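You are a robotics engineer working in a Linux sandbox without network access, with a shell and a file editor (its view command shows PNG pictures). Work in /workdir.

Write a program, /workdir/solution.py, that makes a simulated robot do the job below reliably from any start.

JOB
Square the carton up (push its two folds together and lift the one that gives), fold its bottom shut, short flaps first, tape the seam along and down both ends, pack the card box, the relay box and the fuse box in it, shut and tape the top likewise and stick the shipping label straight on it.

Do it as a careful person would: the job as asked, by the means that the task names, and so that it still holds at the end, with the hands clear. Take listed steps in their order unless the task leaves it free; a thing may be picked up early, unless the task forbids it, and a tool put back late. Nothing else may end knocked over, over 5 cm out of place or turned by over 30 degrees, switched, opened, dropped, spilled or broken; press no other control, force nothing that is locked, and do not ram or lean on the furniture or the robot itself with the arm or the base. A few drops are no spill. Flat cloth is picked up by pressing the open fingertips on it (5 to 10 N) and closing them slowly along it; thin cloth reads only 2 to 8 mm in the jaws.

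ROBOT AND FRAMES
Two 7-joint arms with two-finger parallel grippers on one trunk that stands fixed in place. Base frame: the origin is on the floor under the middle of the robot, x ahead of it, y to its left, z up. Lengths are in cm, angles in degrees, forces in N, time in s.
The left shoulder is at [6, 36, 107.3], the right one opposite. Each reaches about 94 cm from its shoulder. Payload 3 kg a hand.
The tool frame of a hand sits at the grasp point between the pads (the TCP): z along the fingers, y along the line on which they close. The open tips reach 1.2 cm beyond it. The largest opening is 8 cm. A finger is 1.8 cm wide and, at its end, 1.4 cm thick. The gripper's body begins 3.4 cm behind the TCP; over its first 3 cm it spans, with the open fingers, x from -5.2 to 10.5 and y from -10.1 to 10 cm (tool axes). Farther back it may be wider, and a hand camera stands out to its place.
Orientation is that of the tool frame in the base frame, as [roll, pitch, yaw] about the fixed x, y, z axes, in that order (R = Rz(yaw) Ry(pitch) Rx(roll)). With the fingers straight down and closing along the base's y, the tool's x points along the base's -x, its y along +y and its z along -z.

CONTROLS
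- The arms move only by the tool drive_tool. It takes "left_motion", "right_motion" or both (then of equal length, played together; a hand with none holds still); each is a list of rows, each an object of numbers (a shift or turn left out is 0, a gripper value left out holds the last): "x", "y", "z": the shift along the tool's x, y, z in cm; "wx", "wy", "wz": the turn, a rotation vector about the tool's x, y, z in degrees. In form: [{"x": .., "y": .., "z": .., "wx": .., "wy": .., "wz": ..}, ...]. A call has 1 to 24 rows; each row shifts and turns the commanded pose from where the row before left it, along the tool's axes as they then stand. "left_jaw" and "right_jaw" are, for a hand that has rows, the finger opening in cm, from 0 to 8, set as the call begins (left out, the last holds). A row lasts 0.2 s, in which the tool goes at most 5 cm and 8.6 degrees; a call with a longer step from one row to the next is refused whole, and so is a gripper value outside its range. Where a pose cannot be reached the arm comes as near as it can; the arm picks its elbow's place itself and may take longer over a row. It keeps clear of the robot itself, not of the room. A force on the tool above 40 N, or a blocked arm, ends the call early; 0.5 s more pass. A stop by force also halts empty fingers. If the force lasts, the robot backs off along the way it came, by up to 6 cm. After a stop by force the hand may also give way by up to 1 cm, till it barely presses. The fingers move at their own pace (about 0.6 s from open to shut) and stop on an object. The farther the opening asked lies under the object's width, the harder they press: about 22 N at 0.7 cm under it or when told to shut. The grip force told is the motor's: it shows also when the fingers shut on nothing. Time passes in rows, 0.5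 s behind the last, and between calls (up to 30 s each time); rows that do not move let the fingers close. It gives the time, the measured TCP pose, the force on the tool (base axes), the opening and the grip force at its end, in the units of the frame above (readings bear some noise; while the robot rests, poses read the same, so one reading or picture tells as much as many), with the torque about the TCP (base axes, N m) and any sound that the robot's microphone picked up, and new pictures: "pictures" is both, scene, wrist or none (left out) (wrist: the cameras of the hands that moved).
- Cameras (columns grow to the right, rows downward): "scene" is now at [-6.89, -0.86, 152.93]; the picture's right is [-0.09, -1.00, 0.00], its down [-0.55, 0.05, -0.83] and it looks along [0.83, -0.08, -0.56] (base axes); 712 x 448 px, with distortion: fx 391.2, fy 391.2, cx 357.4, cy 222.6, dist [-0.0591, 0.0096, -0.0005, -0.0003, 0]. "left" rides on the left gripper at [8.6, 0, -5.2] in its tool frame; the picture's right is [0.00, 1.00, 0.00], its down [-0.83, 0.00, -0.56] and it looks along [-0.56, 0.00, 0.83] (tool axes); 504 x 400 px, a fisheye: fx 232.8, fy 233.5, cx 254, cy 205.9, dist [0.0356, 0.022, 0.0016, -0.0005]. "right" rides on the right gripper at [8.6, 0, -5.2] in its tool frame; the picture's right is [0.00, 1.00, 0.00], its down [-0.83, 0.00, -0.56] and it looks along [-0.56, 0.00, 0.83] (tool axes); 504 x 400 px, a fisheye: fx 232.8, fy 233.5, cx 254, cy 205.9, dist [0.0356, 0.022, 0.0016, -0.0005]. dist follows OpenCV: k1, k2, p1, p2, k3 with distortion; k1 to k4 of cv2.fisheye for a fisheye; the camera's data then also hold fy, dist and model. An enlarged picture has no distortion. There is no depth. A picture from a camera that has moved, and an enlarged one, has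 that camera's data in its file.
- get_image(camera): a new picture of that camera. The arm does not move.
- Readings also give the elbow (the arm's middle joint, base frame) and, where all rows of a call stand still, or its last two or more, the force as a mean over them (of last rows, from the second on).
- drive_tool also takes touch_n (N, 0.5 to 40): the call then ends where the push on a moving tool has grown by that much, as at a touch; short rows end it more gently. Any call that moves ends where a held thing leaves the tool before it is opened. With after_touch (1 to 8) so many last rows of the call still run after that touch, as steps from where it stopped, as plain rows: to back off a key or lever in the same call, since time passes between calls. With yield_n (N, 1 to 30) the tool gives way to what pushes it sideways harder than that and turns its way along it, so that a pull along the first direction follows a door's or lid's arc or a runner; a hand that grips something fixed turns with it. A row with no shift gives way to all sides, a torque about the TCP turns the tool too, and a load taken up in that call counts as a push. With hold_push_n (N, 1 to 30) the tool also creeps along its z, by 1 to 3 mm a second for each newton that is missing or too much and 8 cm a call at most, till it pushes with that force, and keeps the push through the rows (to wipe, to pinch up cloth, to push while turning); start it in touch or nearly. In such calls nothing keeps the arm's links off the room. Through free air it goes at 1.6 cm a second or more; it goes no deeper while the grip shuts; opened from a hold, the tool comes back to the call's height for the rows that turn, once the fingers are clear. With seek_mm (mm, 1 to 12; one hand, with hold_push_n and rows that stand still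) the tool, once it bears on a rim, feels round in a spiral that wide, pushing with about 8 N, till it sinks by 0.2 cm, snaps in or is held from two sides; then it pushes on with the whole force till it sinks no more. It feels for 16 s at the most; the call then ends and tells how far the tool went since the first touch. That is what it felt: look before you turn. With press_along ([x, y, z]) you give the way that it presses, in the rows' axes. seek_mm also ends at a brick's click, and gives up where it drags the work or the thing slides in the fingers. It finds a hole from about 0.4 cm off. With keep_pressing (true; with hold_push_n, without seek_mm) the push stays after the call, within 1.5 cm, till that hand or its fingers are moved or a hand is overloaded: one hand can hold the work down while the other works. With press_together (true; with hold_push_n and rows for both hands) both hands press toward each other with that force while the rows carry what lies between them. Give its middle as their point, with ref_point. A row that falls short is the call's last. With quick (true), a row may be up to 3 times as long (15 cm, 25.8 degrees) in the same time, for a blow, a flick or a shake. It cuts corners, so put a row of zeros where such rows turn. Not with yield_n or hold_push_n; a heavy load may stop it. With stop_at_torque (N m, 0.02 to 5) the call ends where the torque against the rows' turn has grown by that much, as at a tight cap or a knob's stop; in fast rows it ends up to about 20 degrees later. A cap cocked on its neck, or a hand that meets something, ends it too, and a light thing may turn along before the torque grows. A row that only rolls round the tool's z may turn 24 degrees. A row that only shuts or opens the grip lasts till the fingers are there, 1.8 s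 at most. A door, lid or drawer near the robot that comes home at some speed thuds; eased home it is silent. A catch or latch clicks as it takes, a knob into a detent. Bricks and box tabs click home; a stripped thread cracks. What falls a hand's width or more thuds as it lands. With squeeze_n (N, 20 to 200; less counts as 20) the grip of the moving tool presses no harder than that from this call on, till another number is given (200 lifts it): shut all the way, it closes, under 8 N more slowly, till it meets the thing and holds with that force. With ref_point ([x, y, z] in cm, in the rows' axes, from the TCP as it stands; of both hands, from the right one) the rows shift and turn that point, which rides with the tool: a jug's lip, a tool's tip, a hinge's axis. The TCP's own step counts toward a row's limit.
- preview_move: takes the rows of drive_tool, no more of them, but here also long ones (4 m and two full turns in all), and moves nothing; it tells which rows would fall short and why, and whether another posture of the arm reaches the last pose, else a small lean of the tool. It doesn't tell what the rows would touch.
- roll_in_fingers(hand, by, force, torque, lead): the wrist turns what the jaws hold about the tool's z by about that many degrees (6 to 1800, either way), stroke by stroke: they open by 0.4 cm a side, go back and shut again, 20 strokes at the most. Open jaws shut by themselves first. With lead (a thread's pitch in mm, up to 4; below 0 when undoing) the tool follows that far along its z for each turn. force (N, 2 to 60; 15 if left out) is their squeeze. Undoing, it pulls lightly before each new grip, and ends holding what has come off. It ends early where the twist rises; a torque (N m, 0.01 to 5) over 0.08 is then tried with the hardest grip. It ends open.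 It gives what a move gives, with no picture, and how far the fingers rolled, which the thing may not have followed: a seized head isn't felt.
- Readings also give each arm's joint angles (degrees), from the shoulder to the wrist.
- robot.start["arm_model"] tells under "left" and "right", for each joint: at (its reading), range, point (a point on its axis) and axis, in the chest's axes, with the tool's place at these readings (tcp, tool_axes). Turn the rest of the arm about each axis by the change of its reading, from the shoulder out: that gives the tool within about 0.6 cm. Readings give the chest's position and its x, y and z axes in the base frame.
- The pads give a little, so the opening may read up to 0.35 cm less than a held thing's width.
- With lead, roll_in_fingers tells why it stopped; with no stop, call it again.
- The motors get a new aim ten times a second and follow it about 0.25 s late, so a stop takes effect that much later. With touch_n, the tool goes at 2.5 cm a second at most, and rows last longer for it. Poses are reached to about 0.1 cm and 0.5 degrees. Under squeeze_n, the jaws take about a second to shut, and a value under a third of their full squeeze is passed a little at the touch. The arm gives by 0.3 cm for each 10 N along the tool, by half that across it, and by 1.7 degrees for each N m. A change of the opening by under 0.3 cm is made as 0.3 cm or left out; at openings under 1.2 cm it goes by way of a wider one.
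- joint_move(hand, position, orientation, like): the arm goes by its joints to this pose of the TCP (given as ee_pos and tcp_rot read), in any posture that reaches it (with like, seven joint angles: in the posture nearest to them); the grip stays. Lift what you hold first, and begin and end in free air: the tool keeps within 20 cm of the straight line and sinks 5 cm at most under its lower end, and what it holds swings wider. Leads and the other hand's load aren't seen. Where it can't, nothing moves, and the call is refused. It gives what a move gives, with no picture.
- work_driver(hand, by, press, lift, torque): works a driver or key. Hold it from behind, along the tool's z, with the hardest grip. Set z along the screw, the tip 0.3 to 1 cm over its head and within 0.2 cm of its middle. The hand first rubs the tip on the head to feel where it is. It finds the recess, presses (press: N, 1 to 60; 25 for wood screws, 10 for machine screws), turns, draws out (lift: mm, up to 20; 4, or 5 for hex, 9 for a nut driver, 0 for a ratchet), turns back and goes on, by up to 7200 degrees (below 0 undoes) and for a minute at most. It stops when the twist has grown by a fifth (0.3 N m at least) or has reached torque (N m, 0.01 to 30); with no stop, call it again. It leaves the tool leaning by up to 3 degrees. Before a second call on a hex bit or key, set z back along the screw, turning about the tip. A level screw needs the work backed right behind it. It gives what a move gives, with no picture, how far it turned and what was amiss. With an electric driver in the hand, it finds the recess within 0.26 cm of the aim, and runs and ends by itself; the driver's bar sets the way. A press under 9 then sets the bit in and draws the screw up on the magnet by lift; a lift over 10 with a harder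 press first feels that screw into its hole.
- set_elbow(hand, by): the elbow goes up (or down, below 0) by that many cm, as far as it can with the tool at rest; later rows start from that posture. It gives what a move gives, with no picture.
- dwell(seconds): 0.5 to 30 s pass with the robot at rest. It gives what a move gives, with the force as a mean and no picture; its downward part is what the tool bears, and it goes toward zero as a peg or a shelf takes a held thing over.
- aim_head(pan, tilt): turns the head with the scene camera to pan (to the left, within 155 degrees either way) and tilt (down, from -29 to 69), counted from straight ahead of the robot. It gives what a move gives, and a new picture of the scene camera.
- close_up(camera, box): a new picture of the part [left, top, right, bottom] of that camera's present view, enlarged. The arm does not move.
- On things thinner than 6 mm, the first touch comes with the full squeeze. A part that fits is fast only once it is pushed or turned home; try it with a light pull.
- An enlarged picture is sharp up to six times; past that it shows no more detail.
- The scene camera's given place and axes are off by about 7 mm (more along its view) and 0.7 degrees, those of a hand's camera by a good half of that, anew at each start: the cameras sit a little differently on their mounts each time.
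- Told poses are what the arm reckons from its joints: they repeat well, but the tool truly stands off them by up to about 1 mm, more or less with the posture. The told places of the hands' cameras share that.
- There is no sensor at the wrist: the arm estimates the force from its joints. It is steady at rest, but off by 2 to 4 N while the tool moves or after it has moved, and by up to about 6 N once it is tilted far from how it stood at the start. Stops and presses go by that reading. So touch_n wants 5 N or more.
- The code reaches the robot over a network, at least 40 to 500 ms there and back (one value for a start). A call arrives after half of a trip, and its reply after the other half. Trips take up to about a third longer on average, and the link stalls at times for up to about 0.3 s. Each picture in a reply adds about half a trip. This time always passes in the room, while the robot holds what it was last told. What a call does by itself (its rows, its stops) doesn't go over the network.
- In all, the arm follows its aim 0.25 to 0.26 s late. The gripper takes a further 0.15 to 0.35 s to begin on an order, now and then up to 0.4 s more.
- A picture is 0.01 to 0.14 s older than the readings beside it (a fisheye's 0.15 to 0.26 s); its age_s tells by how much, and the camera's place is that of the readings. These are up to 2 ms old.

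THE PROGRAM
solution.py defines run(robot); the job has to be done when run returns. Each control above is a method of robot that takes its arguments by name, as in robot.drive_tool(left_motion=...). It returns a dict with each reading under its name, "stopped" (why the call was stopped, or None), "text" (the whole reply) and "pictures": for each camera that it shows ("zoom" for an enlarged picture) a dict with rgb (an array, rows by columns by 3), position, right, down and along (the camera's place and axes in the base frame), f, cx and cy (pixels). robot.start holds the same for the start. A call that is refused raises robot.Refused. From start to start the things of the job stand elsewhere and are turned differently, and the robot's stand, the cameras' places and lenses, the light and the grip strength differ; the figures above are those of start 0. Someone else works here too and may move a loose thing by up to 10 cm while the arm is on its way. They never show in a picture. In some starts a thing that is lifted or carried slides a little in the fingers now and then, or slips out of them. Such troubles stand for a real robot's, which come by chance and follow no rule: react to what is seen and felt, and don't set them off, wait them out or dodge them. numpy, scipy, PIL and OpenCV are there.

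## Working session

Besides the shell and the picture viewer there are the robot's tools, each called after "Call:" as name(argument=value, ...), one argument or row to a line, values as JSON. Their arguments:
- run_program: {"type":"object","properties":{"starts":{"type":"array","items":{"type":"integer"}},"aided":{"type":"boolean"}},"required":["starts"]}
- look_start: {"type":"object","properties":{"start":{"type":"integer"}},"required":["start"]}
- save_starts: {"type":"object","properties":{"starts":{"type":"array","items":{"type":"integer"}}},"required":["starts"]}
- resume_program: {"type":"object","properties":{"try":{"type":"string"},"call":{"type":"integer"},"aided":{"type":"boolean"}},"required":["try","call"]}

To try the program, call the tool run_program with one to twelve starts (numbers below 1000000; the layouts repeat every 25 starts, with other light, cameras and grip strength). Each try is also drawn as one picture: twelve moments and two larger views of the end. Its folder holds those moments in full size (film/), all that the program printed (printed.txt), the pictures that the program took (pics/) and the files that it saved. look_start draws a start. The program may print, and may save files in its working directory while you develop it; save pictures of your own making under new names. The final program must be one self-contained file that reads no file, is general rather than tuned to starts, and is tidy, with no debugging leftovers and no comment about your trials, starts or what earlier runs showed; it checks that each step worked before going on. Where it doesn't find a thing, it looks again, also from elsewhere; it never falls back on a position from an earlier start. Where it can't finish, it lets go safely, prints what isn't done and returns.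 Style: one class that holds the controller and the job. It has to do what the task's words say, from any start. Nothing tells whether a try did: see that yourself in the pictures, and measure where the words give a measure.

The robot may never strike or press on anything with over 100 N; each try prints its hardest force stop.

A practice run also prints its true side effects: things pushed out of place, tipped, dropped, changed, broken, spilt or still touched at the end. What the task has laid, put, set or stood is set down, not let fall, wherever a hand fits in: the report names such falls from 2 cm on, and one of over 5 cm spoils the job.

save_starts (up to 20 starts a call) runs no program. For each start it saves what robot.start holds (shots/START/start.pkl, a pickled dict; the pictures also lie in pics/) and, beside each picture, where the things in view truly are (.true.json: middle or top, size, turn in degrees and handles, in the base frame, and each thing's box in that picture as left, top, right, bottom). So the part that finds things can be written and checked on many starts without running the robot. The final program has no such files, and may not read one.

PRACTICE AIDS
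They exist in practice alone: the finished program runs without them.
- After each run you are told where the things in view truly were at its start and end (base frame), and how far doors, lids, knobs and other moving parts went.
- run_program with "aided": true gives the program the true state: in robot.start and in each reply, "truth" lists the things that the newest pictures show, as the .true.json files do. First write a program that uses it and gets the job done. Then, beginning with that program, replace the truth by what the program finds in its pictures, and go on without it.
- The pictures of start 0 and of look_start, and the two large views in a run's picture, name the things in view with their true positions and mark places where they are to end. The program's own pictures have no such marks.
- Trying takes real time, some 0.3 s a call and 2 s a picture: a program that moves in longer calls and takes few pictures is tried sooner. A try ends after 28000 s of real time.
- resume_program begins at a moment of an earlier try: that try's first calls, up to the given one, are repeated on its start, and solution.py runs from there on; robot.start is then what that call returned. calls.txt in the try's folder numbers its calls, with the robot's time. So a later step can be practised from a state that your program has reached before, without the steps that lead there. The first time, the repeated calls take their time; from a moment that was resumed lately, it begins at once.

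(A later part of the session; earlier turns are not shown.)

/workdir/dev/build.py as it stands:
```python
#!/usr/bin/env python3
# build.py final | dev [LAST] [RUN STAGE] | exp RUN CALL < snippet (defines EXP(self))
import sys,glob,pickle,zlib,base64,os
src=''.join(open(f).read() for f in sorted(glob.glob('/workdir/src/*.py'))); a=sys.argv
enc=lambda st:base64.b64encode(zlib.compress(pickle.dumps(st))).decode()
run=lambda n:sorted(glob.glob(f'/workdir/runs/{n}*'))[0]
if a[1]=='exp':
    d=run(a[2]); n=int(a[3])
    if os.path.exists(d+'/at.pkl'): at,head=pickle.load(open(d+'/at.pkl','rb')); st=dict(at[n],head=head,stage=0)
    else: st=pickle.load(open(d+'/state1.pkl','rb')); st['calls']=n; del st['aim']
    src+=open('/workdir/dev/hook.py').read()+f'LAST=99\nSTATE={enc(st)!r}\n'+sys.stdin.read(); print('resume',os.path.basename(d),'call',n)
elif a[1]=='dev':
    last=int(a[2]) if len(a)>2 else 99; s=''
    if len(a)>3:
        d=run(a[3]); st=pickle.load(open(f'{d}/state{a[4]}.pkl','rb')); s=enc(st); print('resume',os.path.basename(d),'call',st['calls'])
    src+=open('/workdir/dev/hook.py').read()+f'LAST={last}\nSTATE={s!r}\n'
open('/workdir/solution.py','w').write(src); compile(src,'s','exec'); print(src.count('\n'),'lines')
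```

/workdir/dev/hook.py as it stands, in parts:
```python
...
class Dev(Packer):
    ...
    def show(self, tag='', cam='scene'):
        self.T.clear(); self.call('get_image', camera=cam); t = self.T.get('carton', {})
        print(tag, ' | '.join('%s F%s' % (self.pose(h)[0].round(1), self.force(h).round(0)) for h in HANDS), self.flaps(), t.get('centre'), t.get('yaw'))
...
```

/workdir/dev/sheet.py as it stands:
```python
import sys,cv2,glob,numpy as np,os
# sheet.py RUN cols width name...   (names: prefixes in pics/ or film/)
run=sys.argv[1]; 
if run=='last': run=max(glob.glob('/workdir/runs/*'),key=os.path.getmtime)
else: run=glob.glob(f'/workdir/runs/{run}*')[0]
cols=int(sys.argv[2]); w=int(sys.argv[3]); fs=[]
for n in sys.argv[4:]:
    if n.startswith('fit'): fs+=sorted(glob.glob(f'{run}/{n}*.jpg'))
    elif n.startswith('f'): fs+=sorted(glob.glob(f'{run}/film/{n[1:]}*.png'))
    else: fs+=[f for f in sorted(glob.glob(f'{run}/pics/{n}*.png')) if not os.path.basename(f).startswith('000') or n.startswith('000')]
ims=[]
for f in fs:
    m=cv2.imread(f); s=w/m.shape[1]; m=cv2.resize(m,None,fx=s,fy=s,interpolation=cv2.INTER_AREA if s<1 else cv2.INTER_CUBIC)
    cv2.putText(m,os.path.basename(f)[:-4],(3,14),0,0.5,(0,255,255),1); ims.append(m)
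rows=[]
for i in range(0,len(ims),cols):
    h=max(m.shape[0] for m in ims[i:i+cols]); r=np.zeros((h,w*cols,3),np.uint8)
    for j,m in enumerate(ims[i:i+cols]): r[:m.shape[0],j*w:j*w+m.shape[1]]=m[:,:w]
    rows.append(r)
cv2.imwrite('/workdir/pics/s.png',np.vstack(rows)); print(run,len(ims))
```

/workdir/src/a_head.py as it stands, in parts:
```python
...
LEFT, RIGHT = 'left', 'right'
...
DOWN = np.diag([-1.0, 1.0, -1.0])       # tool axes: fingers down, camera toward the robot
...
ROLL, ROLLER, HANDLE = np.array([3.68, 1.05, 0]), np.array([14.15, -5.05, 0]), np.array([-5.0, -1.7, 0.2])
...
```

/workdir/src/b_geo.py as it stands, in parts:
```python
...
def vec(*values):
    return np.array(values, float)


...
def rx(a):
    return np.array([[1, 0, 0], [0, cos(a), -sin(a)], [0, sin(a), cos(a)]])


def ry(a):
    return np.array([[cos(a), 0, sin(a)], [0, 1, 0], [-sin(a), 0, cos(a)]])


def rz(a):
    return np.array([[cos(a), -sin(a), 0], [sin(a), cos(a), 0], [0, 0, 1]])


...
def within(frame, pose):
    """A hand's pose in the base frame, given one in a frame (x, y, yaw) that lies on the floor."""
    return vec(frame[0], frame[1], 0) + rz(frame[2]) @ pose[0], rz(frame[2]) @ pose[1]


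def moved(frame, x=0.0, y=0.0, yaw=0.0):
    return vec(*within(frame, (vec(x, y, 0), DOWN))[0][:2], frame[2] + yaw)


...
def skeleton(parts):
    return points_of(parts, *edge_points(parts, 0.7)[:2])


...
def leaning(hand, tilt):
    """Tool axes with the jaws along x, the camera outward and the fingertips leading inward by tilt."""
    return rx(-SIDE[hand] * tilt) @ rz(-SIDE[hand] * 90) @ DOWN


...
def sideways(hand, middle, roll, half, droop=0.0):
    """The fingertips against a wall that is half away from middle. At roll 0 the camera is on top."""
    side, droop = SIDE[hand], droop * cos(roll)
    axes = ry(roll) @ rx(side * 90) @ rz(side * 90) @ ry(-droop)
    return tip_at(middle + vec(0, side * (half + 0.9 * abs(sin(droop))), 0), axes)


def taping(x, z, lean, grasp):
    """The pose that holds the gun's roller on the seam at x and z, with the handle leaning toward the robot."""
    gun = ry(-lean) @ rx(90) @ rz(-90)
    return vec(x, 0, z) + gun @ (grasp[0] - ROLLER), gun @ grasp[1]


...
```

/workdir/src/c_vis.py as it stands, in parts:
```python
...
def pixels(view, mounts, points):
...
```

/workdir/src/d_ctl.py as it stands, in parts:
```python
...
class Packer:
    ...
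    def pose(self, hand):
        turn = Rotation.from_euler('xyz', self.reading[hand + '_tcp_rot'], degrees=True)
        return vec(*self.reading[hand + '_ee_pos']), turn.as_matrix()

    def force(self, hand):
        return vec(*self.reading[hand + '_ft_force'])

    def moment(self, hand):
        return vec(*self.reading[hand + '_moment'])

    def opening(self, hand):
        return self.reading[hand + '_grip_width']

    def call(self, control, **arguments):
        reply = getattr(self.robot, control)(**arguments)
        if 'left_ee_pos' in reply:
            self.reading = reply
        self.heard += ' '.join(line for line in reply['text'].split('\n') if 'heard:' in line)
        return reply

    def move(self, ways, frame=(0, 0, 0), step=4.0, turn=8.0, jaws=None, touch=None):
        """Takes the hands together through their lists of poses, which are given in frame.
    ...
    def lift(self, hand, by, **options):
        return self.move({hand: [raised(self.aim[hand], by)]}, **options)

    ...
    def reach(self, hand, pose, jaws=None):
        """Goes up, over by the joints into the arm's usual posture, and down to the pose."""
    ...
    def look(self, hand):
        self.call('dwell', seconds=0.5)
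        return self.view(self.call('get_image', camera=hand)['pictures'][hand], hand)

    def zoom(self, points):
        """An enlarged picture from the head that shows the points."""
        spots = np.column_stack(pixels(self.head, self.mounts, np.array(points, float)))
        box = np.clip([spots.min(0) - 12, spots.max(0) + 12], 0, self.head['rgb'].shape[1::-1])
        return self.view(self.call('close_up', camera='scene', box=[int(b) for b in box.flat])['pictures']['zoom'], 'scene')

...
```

```bash
cd /workdir; head -n 14 runs/054_start0/printed.txt | cut -c1-150
```

```text
   gun centre off [-0.02  0.03 -0.35] handle [-9.32 -1.65  0.21]
[13.45 -5.4   0.  ] [ 4.  2. -3.] 0.44 2.2 22.8 
[13.45 -2.    0.  ] [ 5.  6. -2.] 0.31 2.2 22.1 
[13.45 -5.4   0.  ] [ 1.  6. -2.] 0.25 2.2 22.3 
[13.2 -5.4  0. ] [ 4.  6. -1.] -0.13 2.2 21.8 
[13.2 -2.   0. ] [ 5.  5. -3.] 0.07 2.2 21.7 
[13.2 -5.4  0. ] [ 5.  5. -0.] 0.28 2.2 22.3 
[12.95 -5.4   0.  ] [ 6.  5. -4.] -0.04 2.2 21.7 
[12.95 -2.    0.  ] [ 6.  6. -3.] 0.11 2.2 22.4 
[12.95 -5.4   0.  ] [ 5.  5. -1.] -0.01 2.2 21.9 
[12.7 -5.4  0. ] [ 5.  6. -3.] -0.21 2.23 22.0 
[12.7 -2.   0. ] [ 6.  5. -4.] -0.1 2.23 22.3 
[12.7 -5.4  0. ] [ 5.  5. -2.] -0.12 2.23 22.1 
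[12.45 -5.4   0.  ] [ 8.  4. -0.] 0.08 2.23 21.8 
```

```bash
cd /workdir; cat > dev/x_tape.py <<'E'
def tools(self, beta):
    carton = self.things['carton']; top = self.rim + .2; held = [HANDLE, ry(-beta) @ DOWN]
    def roll(*st, step=.8, quiet=False, yaw=0):
        self.heard = ''
        self.move({RIGHT: [taping(x, top + z, lean, held) for x, z, lean in st]}, moved(carton, yaw=yaw), step=step, turn=4)
        if not quiet or self.heard: print(np.round(st[-1], 2), self.force(RIGHT).round(0), self.moment(RIGHT)[1], self.opening(RIGHT), self.heard)
    def gun():
        self.T.clear(); self.call('get_image', camera='scene'); t = self.T.get('red tape gun')
        p, R = self.pose(RIGHT); G = R @ held[1].T
        if t: c = vec(*t['centre']); print('   gun centre off', (c - p) @ G + HANDLE, 'handle', (vec(*t['handles'][0]) - p) @ G + HANDLE)
    def away():
        self.move({RIGHT: [within(moved(self.bench, 0, -18), taping(-3, self.rim + 11, 0, held))]})
    def snap():
        return self.zoom(skeleton(self.carton(carton)))
    return carton, top, held, roll, gun, away, snap
E
(cat dev/x_tape.py; cat <<'E'
def EXP(self):
    carton, top, held, roll, gun, away, snap = tools(self, 23.4)
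    roll((10.5, 11, 0), step=3); gun(); roll((10.5, 2, 0), step=2)
    for z in np.arange(1.35, .5, -.06):
        roll((10.5, z, 0), quiet=True); roll((7, z, 0))
        if 'rip' in self.heard: break
        roll((10.5, z, 0), quiet=True)
    gun()
    roll((7, z + .1, 0), (4.5, z + .1, 0)); roll((4.5, 2, 0), (1, 2, 0)); roll((1, z - .1, 0)); roll((0, z - .1, 0))
    roll((0, 12, 0), step=2); away(); snap()
E
) | python3 dev/build.py exp 052 215
```

```text
resume 052_start0 call 215
1239 lines
```

Call:
resume_program(
  try="052_start0",
  call=215,
  aided=true,
)

```text
start 0: the program ran to its end; ended at 425 s after 22 calls; force stops 0; side effects: sp carton back bottom is still touched; sp carton front bottom is still touched; sp gun is still touched; picture: runs/055_start0/film.png
truly, at the start (base frame, cm): card box middle [64.8, 27.5, 75.8], turned 29.0 degrees; carton inside top [72.0, -17.6, 82.8], turned -99.0 degrees; relay box middle [69.8, 1.3, 75.4], turned -180.0 degrees; fuse box middle [68.4, 10.9, 75.6], turned 76.0 degrees; shipping label middle [84.0, 4.9, 81.5], turned -79.0 degrees; carton back bottom flap middle [64.4, -33.5, 75.2], turned to 0.0 degrees (shut 90.0, open 0.0); carton front bottom flap middle [67.1, -16.8, 74.2], turned to 0.0 degrees (shut 90.0, open 0.0); carton right bottom flap middle [64.2, -37.0, 74.5], turned to -0.0 degrees (shut 90.0, open 0.0); carton left bottom flap middle [68.1, -13.3, 74.9], turned to 0.0 degrees (shut 90.0, open 0.0); carton back wall middle [73.6, -35.0, 75.2], turned to 178.0 degrees (shut 90.0, open 0.0); carton left wall middle [77.0, -14.8, 74.9], turned to 2.0 degrees (shut 90.0, open 0.0); label feeder middle [86.5, 5.4, 77.7], turned -79.0 degrees
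truly, at the end (base frame, cm): carton middle [68.0, -11.2, 87.6], turned 175.0 degrees; card box middle [64.8, 27.5, 75.8], turned 29.0 degrees; carton inside top [67.3, -19.9, 92.1], turned 175.0 degrees; relay box middle [74.4, 21.0, 75.4], turned -180.0 degrees; fuse box middle [62.5, 14.9, 75.6], turned 0.0 degrees; shipping label middle [84.0, 4.9, 81.5], turned -79.0 degrees; carton right bottom flap middle [59.4, -19.3, 92.3], turned to 90.0 degrees (shut 90.0, open 0.0); red tape gun middle [67.9, -38.2, 117.8], turned 80.0 degrees; carton right wall middle [55.1, -18.9, 87.6], turned to 89.7 degrees (shut 90.0, open 0.0); carton back bottom flap middle [66.9, -24.2, 92.7], turned to 90.3 degrees (shut 90.0, open 0.0); carton front bottom flap middle [67.6, -15.5, 92.7], turned to 90.1 degrees (shut 90.0, open 0.0); carton back wall middle [66.5, -28.5, 87.6], turned to 90.3 degrees (shut 90.0, open 0.0); carton right top flap middle [55.1, -18.9, 78.7], turned to -0.0 degrees (shut 90.0, open 0.0); carton back top flap middle [66.5, -28.5, 78.3], turned to -0.2 degrees (shut 90.0, open 0.0); carton front top flap middle [67.9, -11.4, 78.3], turned to 2.5 degrees (shut 90.0, open 0.0); label feeder middle [86.5, 5.4, 77.7], turned -79.0 degrees
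truly, parts that move: carton back bottom flap turns from 90 (shut) to 0 (open) degrees: 0 at the start, 0 to 90.3 on the way, 90.3 at the end; carton front bottom flap turns from 90 (shut) to 0 (open) degrees: 0 at the start, 0 to 90.1 on the way, 90.1 at the end; carton right bottom flap turns from 90 (shut) to 0 (open) degrees: -0 at the start, -0 to 90 on the way, 90 at the end; carton left bottom flap turns from 90 (shut) to 0 (open) degrees: 0 at the start, 0 to 90 on the way, 89.6 at the end; carton back wall turns from 90 (shut) to 0 (open) degrees: 178 at the start, 88.6 to 178 on the way, 90.3 at the end; carton left wall turns from 90 (shut) to 0 (open) degrees: 2 at the start, 2 to 91.4 on the way, 89.8 at the end; carton right wall turns from 90 (shut) to 0 (open) degrees: 91.4 at the start, 89.7 to 91.4 on the way, 89.7 at the end; carton front top flap turns from 90 (shut) to 0 (open) degrees: 0.8 at the start, 0.8 to 2.9 on the way, 2.5 at the end
[10.5 11.   0. ] [ 1.  4. -1.] 0.6 2.2 
   gun centre off [ 0.12 -0.03 -0.13] handle [-9.29 -1.7  -0.11]
[10.5  2.   0. ] [ 3.  4. -1.] 0.67 2.2 
[7.   1.35 0.  ] [ 4.  5. -0.] 0.66 2.2 
[7.   1.29 0.  ] [ 4.  5. -2.] 0.68 2.2 
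[7.   1.23 0.  ] [ 4.  4. -1.] 0.61 2.2 
[7.   1.17 0.  ] [3. 6. 1.] 0.62 2.2 heard: rip
   gun centre off [ 0.07  0.04 -0.03] handle [-9.33 -1.65 -0.  ]
[4.5  1.27 0.  ] [ 2.  5. -2.] 0.48 2.2 
[1 2 0] [ 3.  4. -1.] 0.71 2.2 
[1.   1.07 0.  ] [3. 5. 4.] 0.6 2.2 heard: snap, rip
[0.   1.07 0.  ] [4. 4. 5.] 0.57 2.2 
[ 0 12  0] [ 2.  4. -2.] 0.44 2.2 heard: rip, snap
== 0 exp: call 237 t 424 real 47 bw=90 rb=90 bb=90 fb=90 rw=90 rt=-0 bt=-0 ft=2
```

```bash
cd /workdir; cp $(ls runs/055_start0/pics/*zoom.png | tail -1) pics/s.png
```

```text
(no output)
```

View /workdir/pics/s.png

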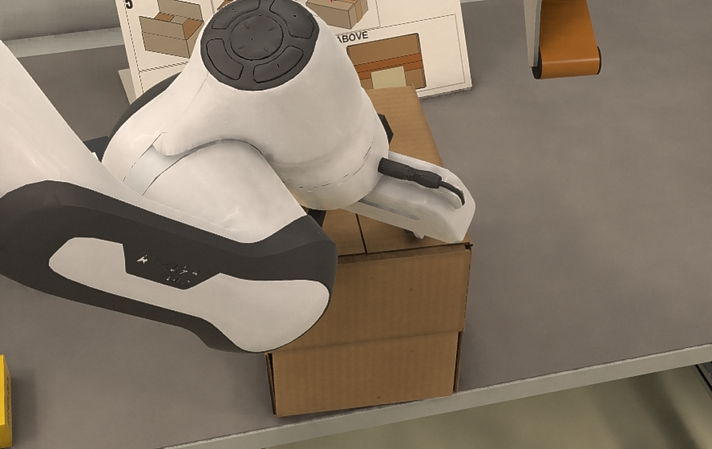

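```bash
cd /workdir; (cat dev/x_tape.py; cat <<'E'
def EXP(self):
    carton, top, held, roll, gun, away, snap = tools(self, 23.4); end = 12.35
    roll((6, 11, 0), (end + 2, 6, 0), step=3, quiet=True)
    for yaw in (1.5, 0, 3, -1.5, 4.5, -3):
        roll((end + 2, -5.4, 0), step=2, yaw=yaw, quiet=True); print('yaw', yaw, self.moment(RIGHT)[1])
        for x in (1.1, .85, .6, .3, 0):
            roll((end + x, -5.4, 0), yaw=yaw, quiet=True); roll((end + x, -1.8, 0), yaw=yaw, quiet=x > 0)
            if 'rip' in self.heard: break
            roll((end + x, -5.4, 0), yaw=yaw, quiet=True)
        roll((end + 2, -2, 0), (end + 1.5, 10, 0), step=2, yaw=yaw, quiet=True)
    self.show(); print([(n, t['yaw']) for n, t in self.T.items() if 'wall' in n or 'flap' in n])
E
) | python3 dev/build.py exp 052 215
```

```text
resume 052_start0 call 215
1240 lines
```

Call:
resume_program(
  try="052_start0",
  call=215,
  aided=true,
)

```text
start 0: the program ran to its end; ended at 532 s after 87 calls; force stops 0; side effects: sp carton back bottom is still touched; sp carton front bottom is still touched; sp gun is still touched; picture: runs/056_start0/film.png
truly, at the start (base frame, cm): card box middle [64.8, 27.5, 75.8], turned 29.0 degrees; carton inside top [72.0, -17.6, 82.8], turned -99.0 degrees; relay box middle [69.8, 1.3, 75.4], turned -180.0 degrees; fuse box middle [68.4, 10.9, 75.6], turned 76.0 degrees; shipping label middle [84.0, 4.9, 81.5], turned -79.0 degrees; carton back bottom flap middle [64.4, -33.5, 75.2], turned to 0.0 degrees (shut 90.0, open 0.0); carton front bottom flap middle [67.1, -16.8, 74.2], turned to 0.0 degrees (shut 90.0, open 0.0); carton right bottom flap middle [64.2, -37.0, 74.5], turned to -0.0 degrees (shut 90.0,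 open 0.0); carton left bottom flap middle [68.1, -13.3, 74.9], turned to 0.0 degrees (shut 90.0, open 0.0); carton back wall middle [73.6, -35.0, 75.2], turned to 178.0 degrees (shut 90.0, open 0.0); carton left wall middle [77.0, -14.8, 74.9], turned to 2.0 degrees (shut 90.0, open 0.0); label feeder middle [86.5, 5.4, 77.7], turned -79.0 degrees
truly, at the end (base frame, cm): carton middle [67.9, -11.1, 87.6], turned 176.0 degrees; card box middle [64.8, 27.5, 75.8], turned 29.0 degrees; carton inside top [67.3, -19.8, 92.1], turned 176.0 degrees; relay box middle [74.4, 21.0, 75.4], turned -180.0 degrees; fuse box middle [62.5, 14.9, 75.6], turned 0.0 degrees; shipping label middle [84.0, 4.9, 81.5], turned -79.0 degrees; carton right bottom flap middle [59.4, -19.3, 92.3], turned to 89.7 degrees (shut 90.0, open 0.0); carton right wall middle [55.1, -19.0, 87.6], turned to 89.3 degrees (shut 90.0, open 0.0); red tape gun middle [86.1, -20.7, 112.9], turned -89.0 degrees; carton back bottom flap middle [66.8, -24.2, 92.8], turned to 88.9 degrees (shut 90.0, open 0.0); carton front bottom flap middle [67.6, -15.5, 92.8], turned to 89.0 degrees (shut 90.0, open 0.0); carton back wall middle [66.5, -28.5, 87.6], turned to 90.7 degrees (shut 90.0, open 0.0); carton left bottom flap middle [75.1, -20.3, 92.3], turned to 89.7 degrees (shut 90.0, open 0.0); carton right top flap middle [55.1, -18.9, 78.7], turned to -0.0 degrees (shut 90.0, open 0.0); carton back top flap middle [66.5, -28.5, 78.3], turned to 0.0 degrees (shut 90.0, open 0.0); carton front top flap middle [67.9, -11.3, 78.3], turned to 2.1 degrees (shut 90.0, open 0.0)
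truly, parts that move: carton back bottom flap turns from 90 (shut) to 0 (open) degrees: 0 at the start, 0 to 89 on the way, 88.9 at the end; carton front bottom flap turns from 90 (shut) to 0 (open) degrees: 0 at the start, 0 to 89.1 on the way, 89 at the end; carton right bottom flap turns from 90 (shut) to 0 (open) degrees: -0 at the start, -0 to 89.7 on the way, 89.7 at the end; carton left bottom flap turns from 90 (shut) to 0 (open) degrees: 0 at the start, 0 to 89.7 on the way, 89.7 at the end; carton back wall turns from 90 (shut) to 0 (open) degrees: 178 at the start, 90.3 to 178 on the way, 90.7 at the end; carton left wall turns from 90 (shut) to 0 (open) degrees: 2 at the start, 2 to 89.7 on the way, 89.3 at the end; carton right wall turns from 90 (shut) to 0 (open) degrees: 89.7 at the start, 89.3 to 89.7 on the way, 89.3 at the end; carton right top flap turns from 90 (shut) to 0 (open) degrees: -0 at the start, -0 to -0 on the way, -0 at the end
yaw 1.5 0.64
[12.35 -1.8   0.  ] [ 6.  4. -4.] -0.04 2.26 
yaw 0 0.56
[12.35 -1.8   0.  ] [ 4.  6. -4.] -0.09 2.26 
yaw 3 0.5
[12.35 -1.8   0.  ] [ 5.  2. -4.] -0.06 2.26 
  #267 roll:1219<EXP:1239 ['right hand out of reach, approached as far as the arm can: row 9 (row 9: the arm is stretched; short by 1.7 cm and 0.0 degrees)']
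yaw -1.5 0.62
[12.35 -1.8   0.  ] [ 5.  7. -4.] -0.22 2.26 
yaw 4.5 0.67
[12.35 -1.8   0.  ] [ 4.  4. -4.] -0.02 2.26 
  #301 roll:1219<EXP:1239 ['right hand out of reach, approached as far as the arm can: row 8 (row 8: the arm is stretched; short by 1.9 cm and 0.0 degrees)']
FAILED exp RuntimeError('the right hand fell short') [('<lambda>', 1194), ('EXP', 1239), ('roll', 1219), ('move', 548)]
bw=91 rb=90 bb=89 fb=89 lb=90 lw=89 rw=89 rt=-0 bt=-0 ft=2
```

```bash
cd /workdir; (cat dev/x_tape.py; cat <<'E'
def EXP(self):
    carton, top, held, roll, gun, away, snap = tools(self, 23.4); end = 12.35
    def pry(z, phi, x=end + 1.2):
        self.heard = ''
        p, R = taping(x, top + z, 0, held)
        self.move({RIGHT: [(p, ry(phi) @ R)]}, carton, step=.8, turn=2)
        self.move({RIGHT: [self.aim[RIGHT]] * 4})
        print(z, phi, self.force(RIGHT).round(0), self.force(LEFT).round(0), self.moment(RIGHT)[1], self.opening(RIGHT), self.heard)
    roll((6, 11, 0), (end + 2, 6, 0), step=3, quiet=True); roll((end + 2, -5.4, 0), step=2); gun()
    for phi in (0, 3, 6, 9, 12, 16, 20): pry(-5.4, phi)
    gun(); pry(-5.4, 12); pry(-3, 12); pry(-.6, 12); pry(-.6, 0); gun(); self.show()
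    roll((end + 1.3, .7, 0), (end, 1.5, 0), (end - 1, 1.1, 0)); roll((8, 1, 0)); roll((4, 1, 0)); gun()
    roll((4, 12, 0), step=2); away()
    self.lift(LEFT, 12)
    self.move({LEFT: [(vec(60, 5, 104), rz(-90) @ DOWN)]})
    self.move({LEFT: [(vec(72, -6, 100), rz(-140) @ DOWN)]}); self.look(LEFT)
E
) | python3 dev/build.py exp 052 215
```

```text
resume 052_start0 call 215
1245 lines
```

Call:
resume_program(
  try="052_start0",
  call=215,
  aided=true,
)

```text
start 0: the program ran to its end; ended at 451 s after 39 calls; force stops 0; side effects: sp gun is still touched; picture: runs/057_start0/film.png
truly, at the start (base frame, cm): card box middle [64.8, 27.5, 75.8], turned 29.0 degrees; carton inside top [72.0, -17.6, 82.8], turned -99.0 degrees; relay box middle [69.8, 1.3, 75.4], turned -180.0 degrees; fuse box middle [68.4, 10.9, 75.6], turned 76.0 degrees; shipping label middle [84.0, 4.9, 81.5], turned -79.0 degrees; carton back bottom flap middle [64.4, -33.5, 75.2], turned to 0.0 degrees (shut 90.0, open 0.0); carton front bottom flap middle [67.1, -16.8, 74.2], turned to 0.0 degrees (shut 90.0, open 0.0); carton right bottom flap middle [64.2, -37.0, 74.5], turned to -0.0 degrees (shut 90.0, open 0.0); carton left bottom flap middle [68.1, -13.3, 74.9], turned to 0.0 degrees (shut 90.0, open 0.0); carton back wall middle [73.6, -35.0, 75.2], turned to 178.0 degrees (shut 90.0, open 0.0); carton left wall middle [77.0, -14.8, 74.9], turned to 2.0 degrees (shut 90.0, open 0.0); label feeder middle [86.5, 5.4, 77.7], turned -79.0 degrees
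truly, at the end (base frame, cm): carton middle [67.9, -11.2, 87.6], turned 176.0 degrees; card box middle [64.8, 27.5, 75.8], turned 29.0 degrees; carton inside top [67.3, -19.9, 92.1], turned 176.0 degrees; relay box middle [74.4, 21.0, 75.4], turned -180.0 degrees; fuse box middle [62.5, 14.9, 75.6], turned 0.0 degrees; shipping label middle [84.0, 4.9, 81.5], turned -79.0 degrees; red tape gun middle [67.9, -38.9, 116.5], turned -96.0 degrees; carton front bottom flap middle [67.7, -14.6, 95.3], turned to 52.5 degrees (shut 90.0, open 0.0); carton left bottom flap middle [74.9, -20.3, 92.4], turned to 89.4 degrees (shut 90.0, open 0.0); carton right bottom flap middle [59.2, -19.4, 92.4], turned to 88.7 degrees (shut 90.0, open 0.0); carton back bottom flap middle [66.5, -25.1, 95.3], turned to 52.6 degrees (shut 90.0, open 0.0); carton left wall middle [79.2, -20.8, 87.6], turned to 88.3 degrees (shut 90.0, open 0.0); carton front top flap middle [67.9, -11.3, 78.3], turned to 1.8 degrees (shut 90.0, open 0.0); carton right wall middle [54.9, -19.0, 87.6], turned to 88.3 degrees (shut 90.0, open 0.0); carton back wall middle [66.2, -28.5, 87.6], turned to 91.7 degrees (shut 90.0, open 0.0); carton left top flap middle [79.2, -20.8, 78.7], turned to 0.0 degrees (shut 90.0, open 0.0)
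truly, parts that move: carton back bottom flap turns from 90 (shut) to 0 (open) degrees: 0 at the start, 0 to 90.2 on the way, 52.6 at the end; carton front bottom flap turns from 90 (shut) to 0 (open) degrees: 0 at the start, 0 to 89.7 on the way, 52.5 at the end; carton right bottom flap turns from 90 (shut) to 0 (open) degrees: -0 at the start, -0 to 89.9 on the way, 88.7 at the end; carton left bottom flap turns from 90 (shut) to 0 (open) degrees: 0 at the start, 0 to 89.9 on the way, 89.4 at the end; carton back wall turns from 90 (shut) to 0 (open) degrees: 178 at the start, 90.3 to 178 on the way, 91.7 at the end; carton left wall turns from 90 (shut) to 0 (open) degrees: 2 at the start, 2 to 89.7 on the way, 88.3 at the end; carton right wall turns from 90 (shut) to 0 (open) degrees: 89.7 at the start, 88.3 to 89.7 on the way, 88.3 at the end; carton right top flap turns from 90 (shut) to 0 (open) degrees: -0 at the start, -0 to -0 on the way, -0 at the end
[14.35 -5.4   0.  ] [ 2.  4. -3.] 0.62 2.2 
   gun centre off [ 0.02  0.04 -0.08] handle [-9.28 -1.66 -0.07]
-5.4 0 [ 2.  6. -2.] [ 1. -1.  8.] 0.66 2.2 
-5.4 3 [ 6.  6. -4.] [ 0. -1.  8.] -0.23 2.23 
-5.4 6 [ 7.  5. -3.] [ 0. -0.  8.] -0.13 2.33 
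-5.4 9 [ 8.  5. -2.] [ 0. -1.  8.] -0.45 2.42 
-5.4 12 [ 8.  6. -3.] [-0. -1.  8.] -0.38 2.54 
-5.4 16 [ 8.  5. -3.] [ 1. -1.  8.] -0.44 2.7 
-5.4 20 [ 8.  5. -0.] [ 1. -1.  8.] -0.7 2.88 
   gun centre off [-0.38  1.51  0.1 ] handle [-8.73 -2.9  -0.2 ]
-5.4 12 [ 4.  4. -2.] [ 2. -1.  7.] 0.1 2.64 
-3 12 [ 5.  4. -2.] [ 1. -1.  7.] -0.03 2.64 
-0.6 12 [ 5.  6. -4.] [ 1. -1.  7.] 0.14 2.6 
-0.6 0 [ 3.  4. -2.] [ 1. -1.  7.] 0.71 2.2 
   gun centre off [0.75 0.06 0.3 ] handle [-8.55 -1.68 -0.12]
 [ 59.5 -19.7  94.5] F[ 1. -1.  7.] | [ 84.  -21.9 111.4] F[ 3.  4. -2.] bw=90 rb=90 bb=88 fb=89 lb=90 lw=90 rw=90 rt=-0 bt=-0 ft=2 [67.9, -11.2, 87.6] 176.0
[11.35  1.1   0.  ] [9. 4. 5.] -0.22 2.23 
[8 1 0] [10.  5.  8.] -0.39 2.57 
[4 1 0] [8. 6. 4.] -0.63 3.04 
   gun centre off [0.02 1.98 0.31] handle [-8.12 -2.91 -0.24]
[ 4 12  0] [ 5.  5. -4.] 0.57 2.2 
== 0 exp: call 254 t 450 real 81 bw=92 rb=89 bb=53 fb=52 lb=89 lw=88 rw=88 rt=-0 bt=0 ft=2 lt=0
```

```bash
cd /workdir; cp $(ls runs/057_start0/pics/*left.png | tail -1) pics/s.png
```

```text
(no output)
```

View /workdir/pics/s.png

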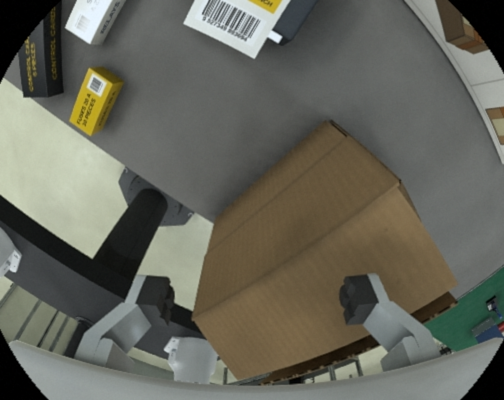

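```bash
cd /workdir; (cat dev/x_tape.py; cat <<'E'
def EXP(self):
    carton, top, held, roll, gun, away, snap = tools(self, 23.4); end = 12.35
    head = self.head['position']
    for name, G in (('a', rz(-12) @ ry(40) @ rz(90) @ rx(90) @ rz(-90)), ('b', rz(-25) @ ry(40) @ rz(45) @ rx(90) @ rz(-90)), ('c', rx(90) @ rz(-90))):
        c = vec(58, -14, 106)
        self.move({RIGHT: [(c + G @ (HANDLE - ROLLER), G @ held[1])]}); self.call('dwell', seconds=.5)
        self.zoom([c + G @ vec(a, b, w) for a in (-20, 3) for b in (-4, 12) for w in (-3, 3)])
E
) | python3 dev/build.py exp 052 210
```

```text
resume 052_start0 call 210
1236 lines
```

Call:
resume_program(
  try="052_start0",
  call=210,
  aided=true,
)

```text
start 0: the program ran to its end; ended at 387 s after 2 calls; force stops 0; side effects: sp gun is still touched; picture: runs/058_start0/film.png
truly, at the start (base frame, cm): card box middle [64.8, 27.5, 75.8], turned 29.0 degrees; carton inside top [72.0, -17.6, 82.8], turned -99.0 degrees; relay box middle [69.8, 1.3, 75.4], turned -180.0 degrees; fuse box middle [68.4, 10.9, 75.6], turned 76.0 degrees; shipping label middle [84.0, 4.9, 81.5], turned -79.0 degrees; carton back bottom flap middle [64.4, -33.5, 75.2], turned to 0.0 degrees (shut 90.0, open 0.0); carton front bottom flap middle [67.1, -16.8, 74.2], turned to 0.0 degrees (shut 90.0, open 0.0); carton right bottom flap middle [64.2, -37.0, 74.5], turned to -0.0 degrees (shut 90.0, open 0.0); carton left bottom flap middle [68.1, -13.3, 74.9], turned to 0.0 degrees (shut 90.0, open 0.0); carton back wall middle [73.6, -35.0, 75.2], turned to 178.0 degrees (shut 90.0, open 0.0); carton left wall middle [77.0, -14.8, 74.9], turned to 2.0 degrees (shut 90.0, open 0.0); label feeder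 middle [86.5, 5.4, 77.7], turned -79.0 degrees
truly, at the end (base frame, cm): carton middle [67.9, -11.5, 87.6], turned 175.0 degrees; card box middle [64.8, 27.5, 75.8], turned 29.0 degrees; carton inside top [67.2, -20.1, 92.1], turned 175.0 degrees; relay box middle [74.4, 21.0, 75.4], turned -180.0 degrees; fuse box middle [62.5, 14.9, 75.6], turned 0.0 degrees; shipping label middle [84.0, 4.9, 81.5], turned -79.0 degrees; red tape gun middle [68.1, -21.6, 116.9], turned 146.0 degrees; carton back bottom flap middle [66.7, -25.7, 95.7], turned to 46.7 degrees (shut 90.0, open 0.0); carton front bottom flap middle [67.7, -14.6, 95.7], turned to 46.3 degrees (shut 90.0, open 0.0); carton left bottom flap middle [75.1, -20.8, 92.4], turned to 89.4 degrees (shut 90.0, open 0.0); carton right bottom flap middle [59.4, -19.5, 92.5], turned to 87.5 degrees (shut 90.0, open 0.0); carton back wall middle [66.5, -28.8, 87.6], turned to 90.2 degrees (shut 90.0, open 0.0); carton left wall middle [79.4, -21.1, 87.6], turned to 89.8 degrees (shut 90.0, open 0.0); carton right wall middle [55.1, -19.2, 87.6], turned to 89.8 degrees (shut 90.0, open 0.0); carton back top flap middle [66.5, -28.8, 78.3], turned to 0.1 degrees (shut 90.0, open 0.0); carton left top flap middle [79.4, -21.1, 78.7], turned to 0.0 degrees (shut 90.0, open 0.0)
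truly, parts that move: carton back bottom flap turns from 90 (shut) to 0 (open) degrees: 0 at the start, 0 to 90.3 on the way, 46.7 at the end; carton front bottom flap turns from 90 (shut) to 0 (open) degrees: 0 at the start, 0 to 90 on the way, 46.3 at the end; carton right bottom flap turns from 90 (shut) to 0 (open) degrees: -0 at the start, -0 to 90 on the way, 87.5 at the end; carton left bottom flap turns from 90 (shut) to 0 (open) degrees: 0 at the start, 0 to 90 on the way, 89.4 at the end; carton back wall turns from 90 (shut) to 0 (open) degrees: 178 at the start, 88.6 to 178 on the way, 90.2 at the end; carton left wall turns from 90 (shut) to 0 (open) degrees: 2 at the start, 2 to 91.4 on the way, 89.8 at the end; carton right wall turns from 90 (shut) to 0 (open) degrees: 91.4 at the start, 89.8 to 91.4 on the way, 89.8 at the end; carton front top flap turns from 90 (shut) to 0 (open) degrees: 0.8 at the start, 0.8 to 0.8 on the way, 0.8 at the end
  #211 EXP:1235 ['right hand out of reach, approached as far as the arm can: row 7 (row 7: the arm is stretched; short by 0.4 cm and 1.0 degrees)']
FAILED exp RuntimeError('the right hand fell short') [('work', 1196), ('<lambda>', 1194), ('EXP', 1235), ('move', 548)]
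bw=90 bb=47 fb=46 lb=89 rb=88 lw=90 rw=90 bt=0 lt=0
```

```bash
cd /workdir; python3 dev/sheet.py 058 3 520 '*zoom'
```

```text
Traceback (most recent call last):
  File "/workdir/dev/sheet.py", line 20, in <module>
    cv2.imwrite('/workdir/pics/s.png',np.vstack(rows)); print(run,len(ims))
                                      ~~~~~~~~~^^^^^^
ValueError: need at least one array to concatenate
```

View /workdir/pics/s.png

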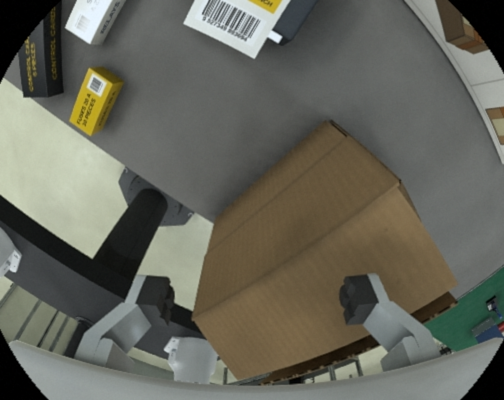

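```bash
cd /workdir; (cat dev/x_tape.py; cat <<'E'
def EXP(self):
    carton, top, held, roll, gun, away, snap = tools(self, 23.4); end = 12.35
    G = rx(90) @ rz(-90); c = vec(56, -14, 104)
    self.move({RIGHT: [(c + G @ (HANDLE - ROLLER), G @ held[1])]}); self.call('dwell', seconds=.5)
    self.zoom([c + G @ vec(a, b, w) for a in (-14, 2) for b in (-2, 8) for w in (-3, 3)])
    self.reach(LEFT, (vec(56, 20, 104), leaning(LEFT, 0)))
    R = rx(-30) @ sideways(LEFT, vec(0, 0, 0), 0, 0)[1]
    for eye in (vec(58, 6, 107), vec(50, 2, 103)):
        self.move({LEFT: [(vec(56, 20, 104), leaning(LEFT, 40)), (vec(56, 20, 104), sideways(LEFT, vec(0, 0, 0), -90, 0)[1])]}) if eye[0] == 58 else 0
        R = rz(-34) @ sideways(LEFT, vec(0, 0, 0), -90, 0)[1] if eye[0] == 58 else rz(-14) @ sideways(LEFT, vec(0, 0, 0), -90, 0)[1]
        self.move({LEFT: [(eye - R @ vec(8.6, 0, -5.2), R)]}); v = self.look(LEFT)
        u, w = pixels(v, self.mounts, np.array([c + G @ vec(a, b, -3) for a in (-12, 3) for b in (-4, 11)]))
        self.call('close_up', camera='left', box=[int(max(u.min(), 0)), int(max(w.min(), 0)), int(min(u.max(), 504)), int(min(w.max(), 400))])
E
) | python3 dev/build.py exp 052 210
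```

```text
resume 052_start0 call 210
1242 lines
```

Call:
resume_program(
  try="052_start0",
  call=210,
  aided=true,
)

```text
start 0: the program ran to its end; ended at 403 s after 14 calls; force stops 0; side effects: sp gun is still touched; picture: runs/059_start0/film.png
truly, at the start (base frame, cm): card box middle [64.8, 27.5, 75.8], turned 29.0 degrees; carton inside top [72.0, -17.6, 82.8], turned -99.0 degrees; relay box middle [69.8, 1.3, 75.4], turned -180.0 degrees; fuse box middle [68.4, 10.9, 75.6], turned 76.0 degrees; shipping label middle [84.0, 4.9, 81.5], turned -79.0 degrees; carton back bottom flap middle [64.4, -33.5, 75.2], turned to 0.0 degrees (shut 90.0, open 0.0); carton front bottom flap middle [67.1, -16.8, 74.2], turned to 0.0 degrees (shut 90.0, open 0.0); carton right bottom flap middle [64.2, -37.0, 74.5], turned to -0.0 degrees (shut 90.0, open 0.0); carton left bottom flap middle [68.1, -13.3, 74.9], turned to 0.0 degrees (shut 90.0, open 0.0); carton back wall middle [73.6, -35.0, 75.2], turned to 178.0 degrees (shut 90.0, open 0.0); carton left wall middle [77.0, -14.8, 74.9], turned to 2.0 degrees (shut 90.0, open 0.0); label feeder middle [86.5, 5.4, 77.7], turned -79.0 degrees
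truly, at the end (base frame, cm): carton middle [67.9, -11.5, 87.6], turned 175.0 degrees; card box middle [64.8, 27.5, 75.8], turned 29.0 degrees; carton inside top [67.2, -20.1, 92.1], turned 175.0 degrees; relay box middle [74.4, 21.0, 75.4], turned -180.0 degrees; fuse box middle [62.5, 14.9, 75.6], turned 0.0 degrees; red tape gun middle [61.1, -14.0, 118.1], turned 54.0 degrees; carton front bottom flap middle [67.7, -14.6, 95.7], turned to 46.3 degrees (shut 90.0, open 0.0); carton right bottom flap middle [59.4, -19.5, 92.5], turned to 87.5 degrees (shut 90.0, open 0.0); carton right wall middle [55.1, -19.2, 87.6], turned to 89.8 degrees (shut 90.0, open 0.0); carton back bottom flap middle [66.7, -25.7, 95.7], turned to 46.7 degrees (shut 90.0, open 0.0); carton left bottom flap middle [75.1, -20.8, 92.4], turned to 89.4 degrees (shut 90.0, open 0.0); carton front top flap middle [67.9, -11.5, 78.3], turned to 0.8 degrees (shut 90.0, open 0.0); carton right top flap middle [55.1, -19.1, 78.7], turned to -0.0 degrees (shut 90.0, open 0.0); carton back wall middle [66.5, -28.8, 87.6], turned to 90.2 degrees (shut 90.0, open 0.0); carton left wall middle [79.4, -21.1, 87.6], turned to 89.8 degrees (shut 90.0, open 0.0); carton back top flap middle [66.5, -28.8, 78.3], turned to 0.1 degrees (shut 90.0, open 0.0)
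truly, parts that move: carton back bottom flap turns from 90 (shut) to 0 (open) degrees: 0 at the start, 0 to 46.7 on the way, 46.7 at the end; carton front bottom flap turns from 90 (shut) to 0 (open) degrees: 0 at the start, 0 to 46.3 on the way, 46.3 at the end; carton right bottom flap turns from 90 (shut) to 0 (open) degrees: -0 at the start, -0 to 87.5 on the way, 87.5 at the end; carton left bottom flap turns from 90 (shut) to 0 (open) degrees: 0 at the start, 0 to 89.4 on the way, 89.4 at the end; carton back wall turns from 90 (shut) to 0 (open) degrees: 178 at the start, 90.2 to 178 on the way, 90.2 at the end; carton left wall turns from 90 (shut) to 0 (open) degrees: 2 at the start, 2 to 89.8 on the way, 89.8 at the end; carton right wall turns from 90 (shut) to 0 (open) degrees: 89.8 at the start, 89.8 to 89.8 on the way, 89.8 at the end; carton right top flap turns from 90 (shut) to 0 (open) degrees: -0 at the start, -0 to -0 on the way, -0 at the end
== 0 exp: call 224 t 402 real 24 bw=90 fb=46 bb=47 rb=88 lb=89 lw=90 rw=90 rt=-0 ft=1
```

```bash
cd /workdir; python3 dev/sheet.py 059 3 520 '*zoom' '*left'
```

```text
/workdir/runs/059_start0 5
```

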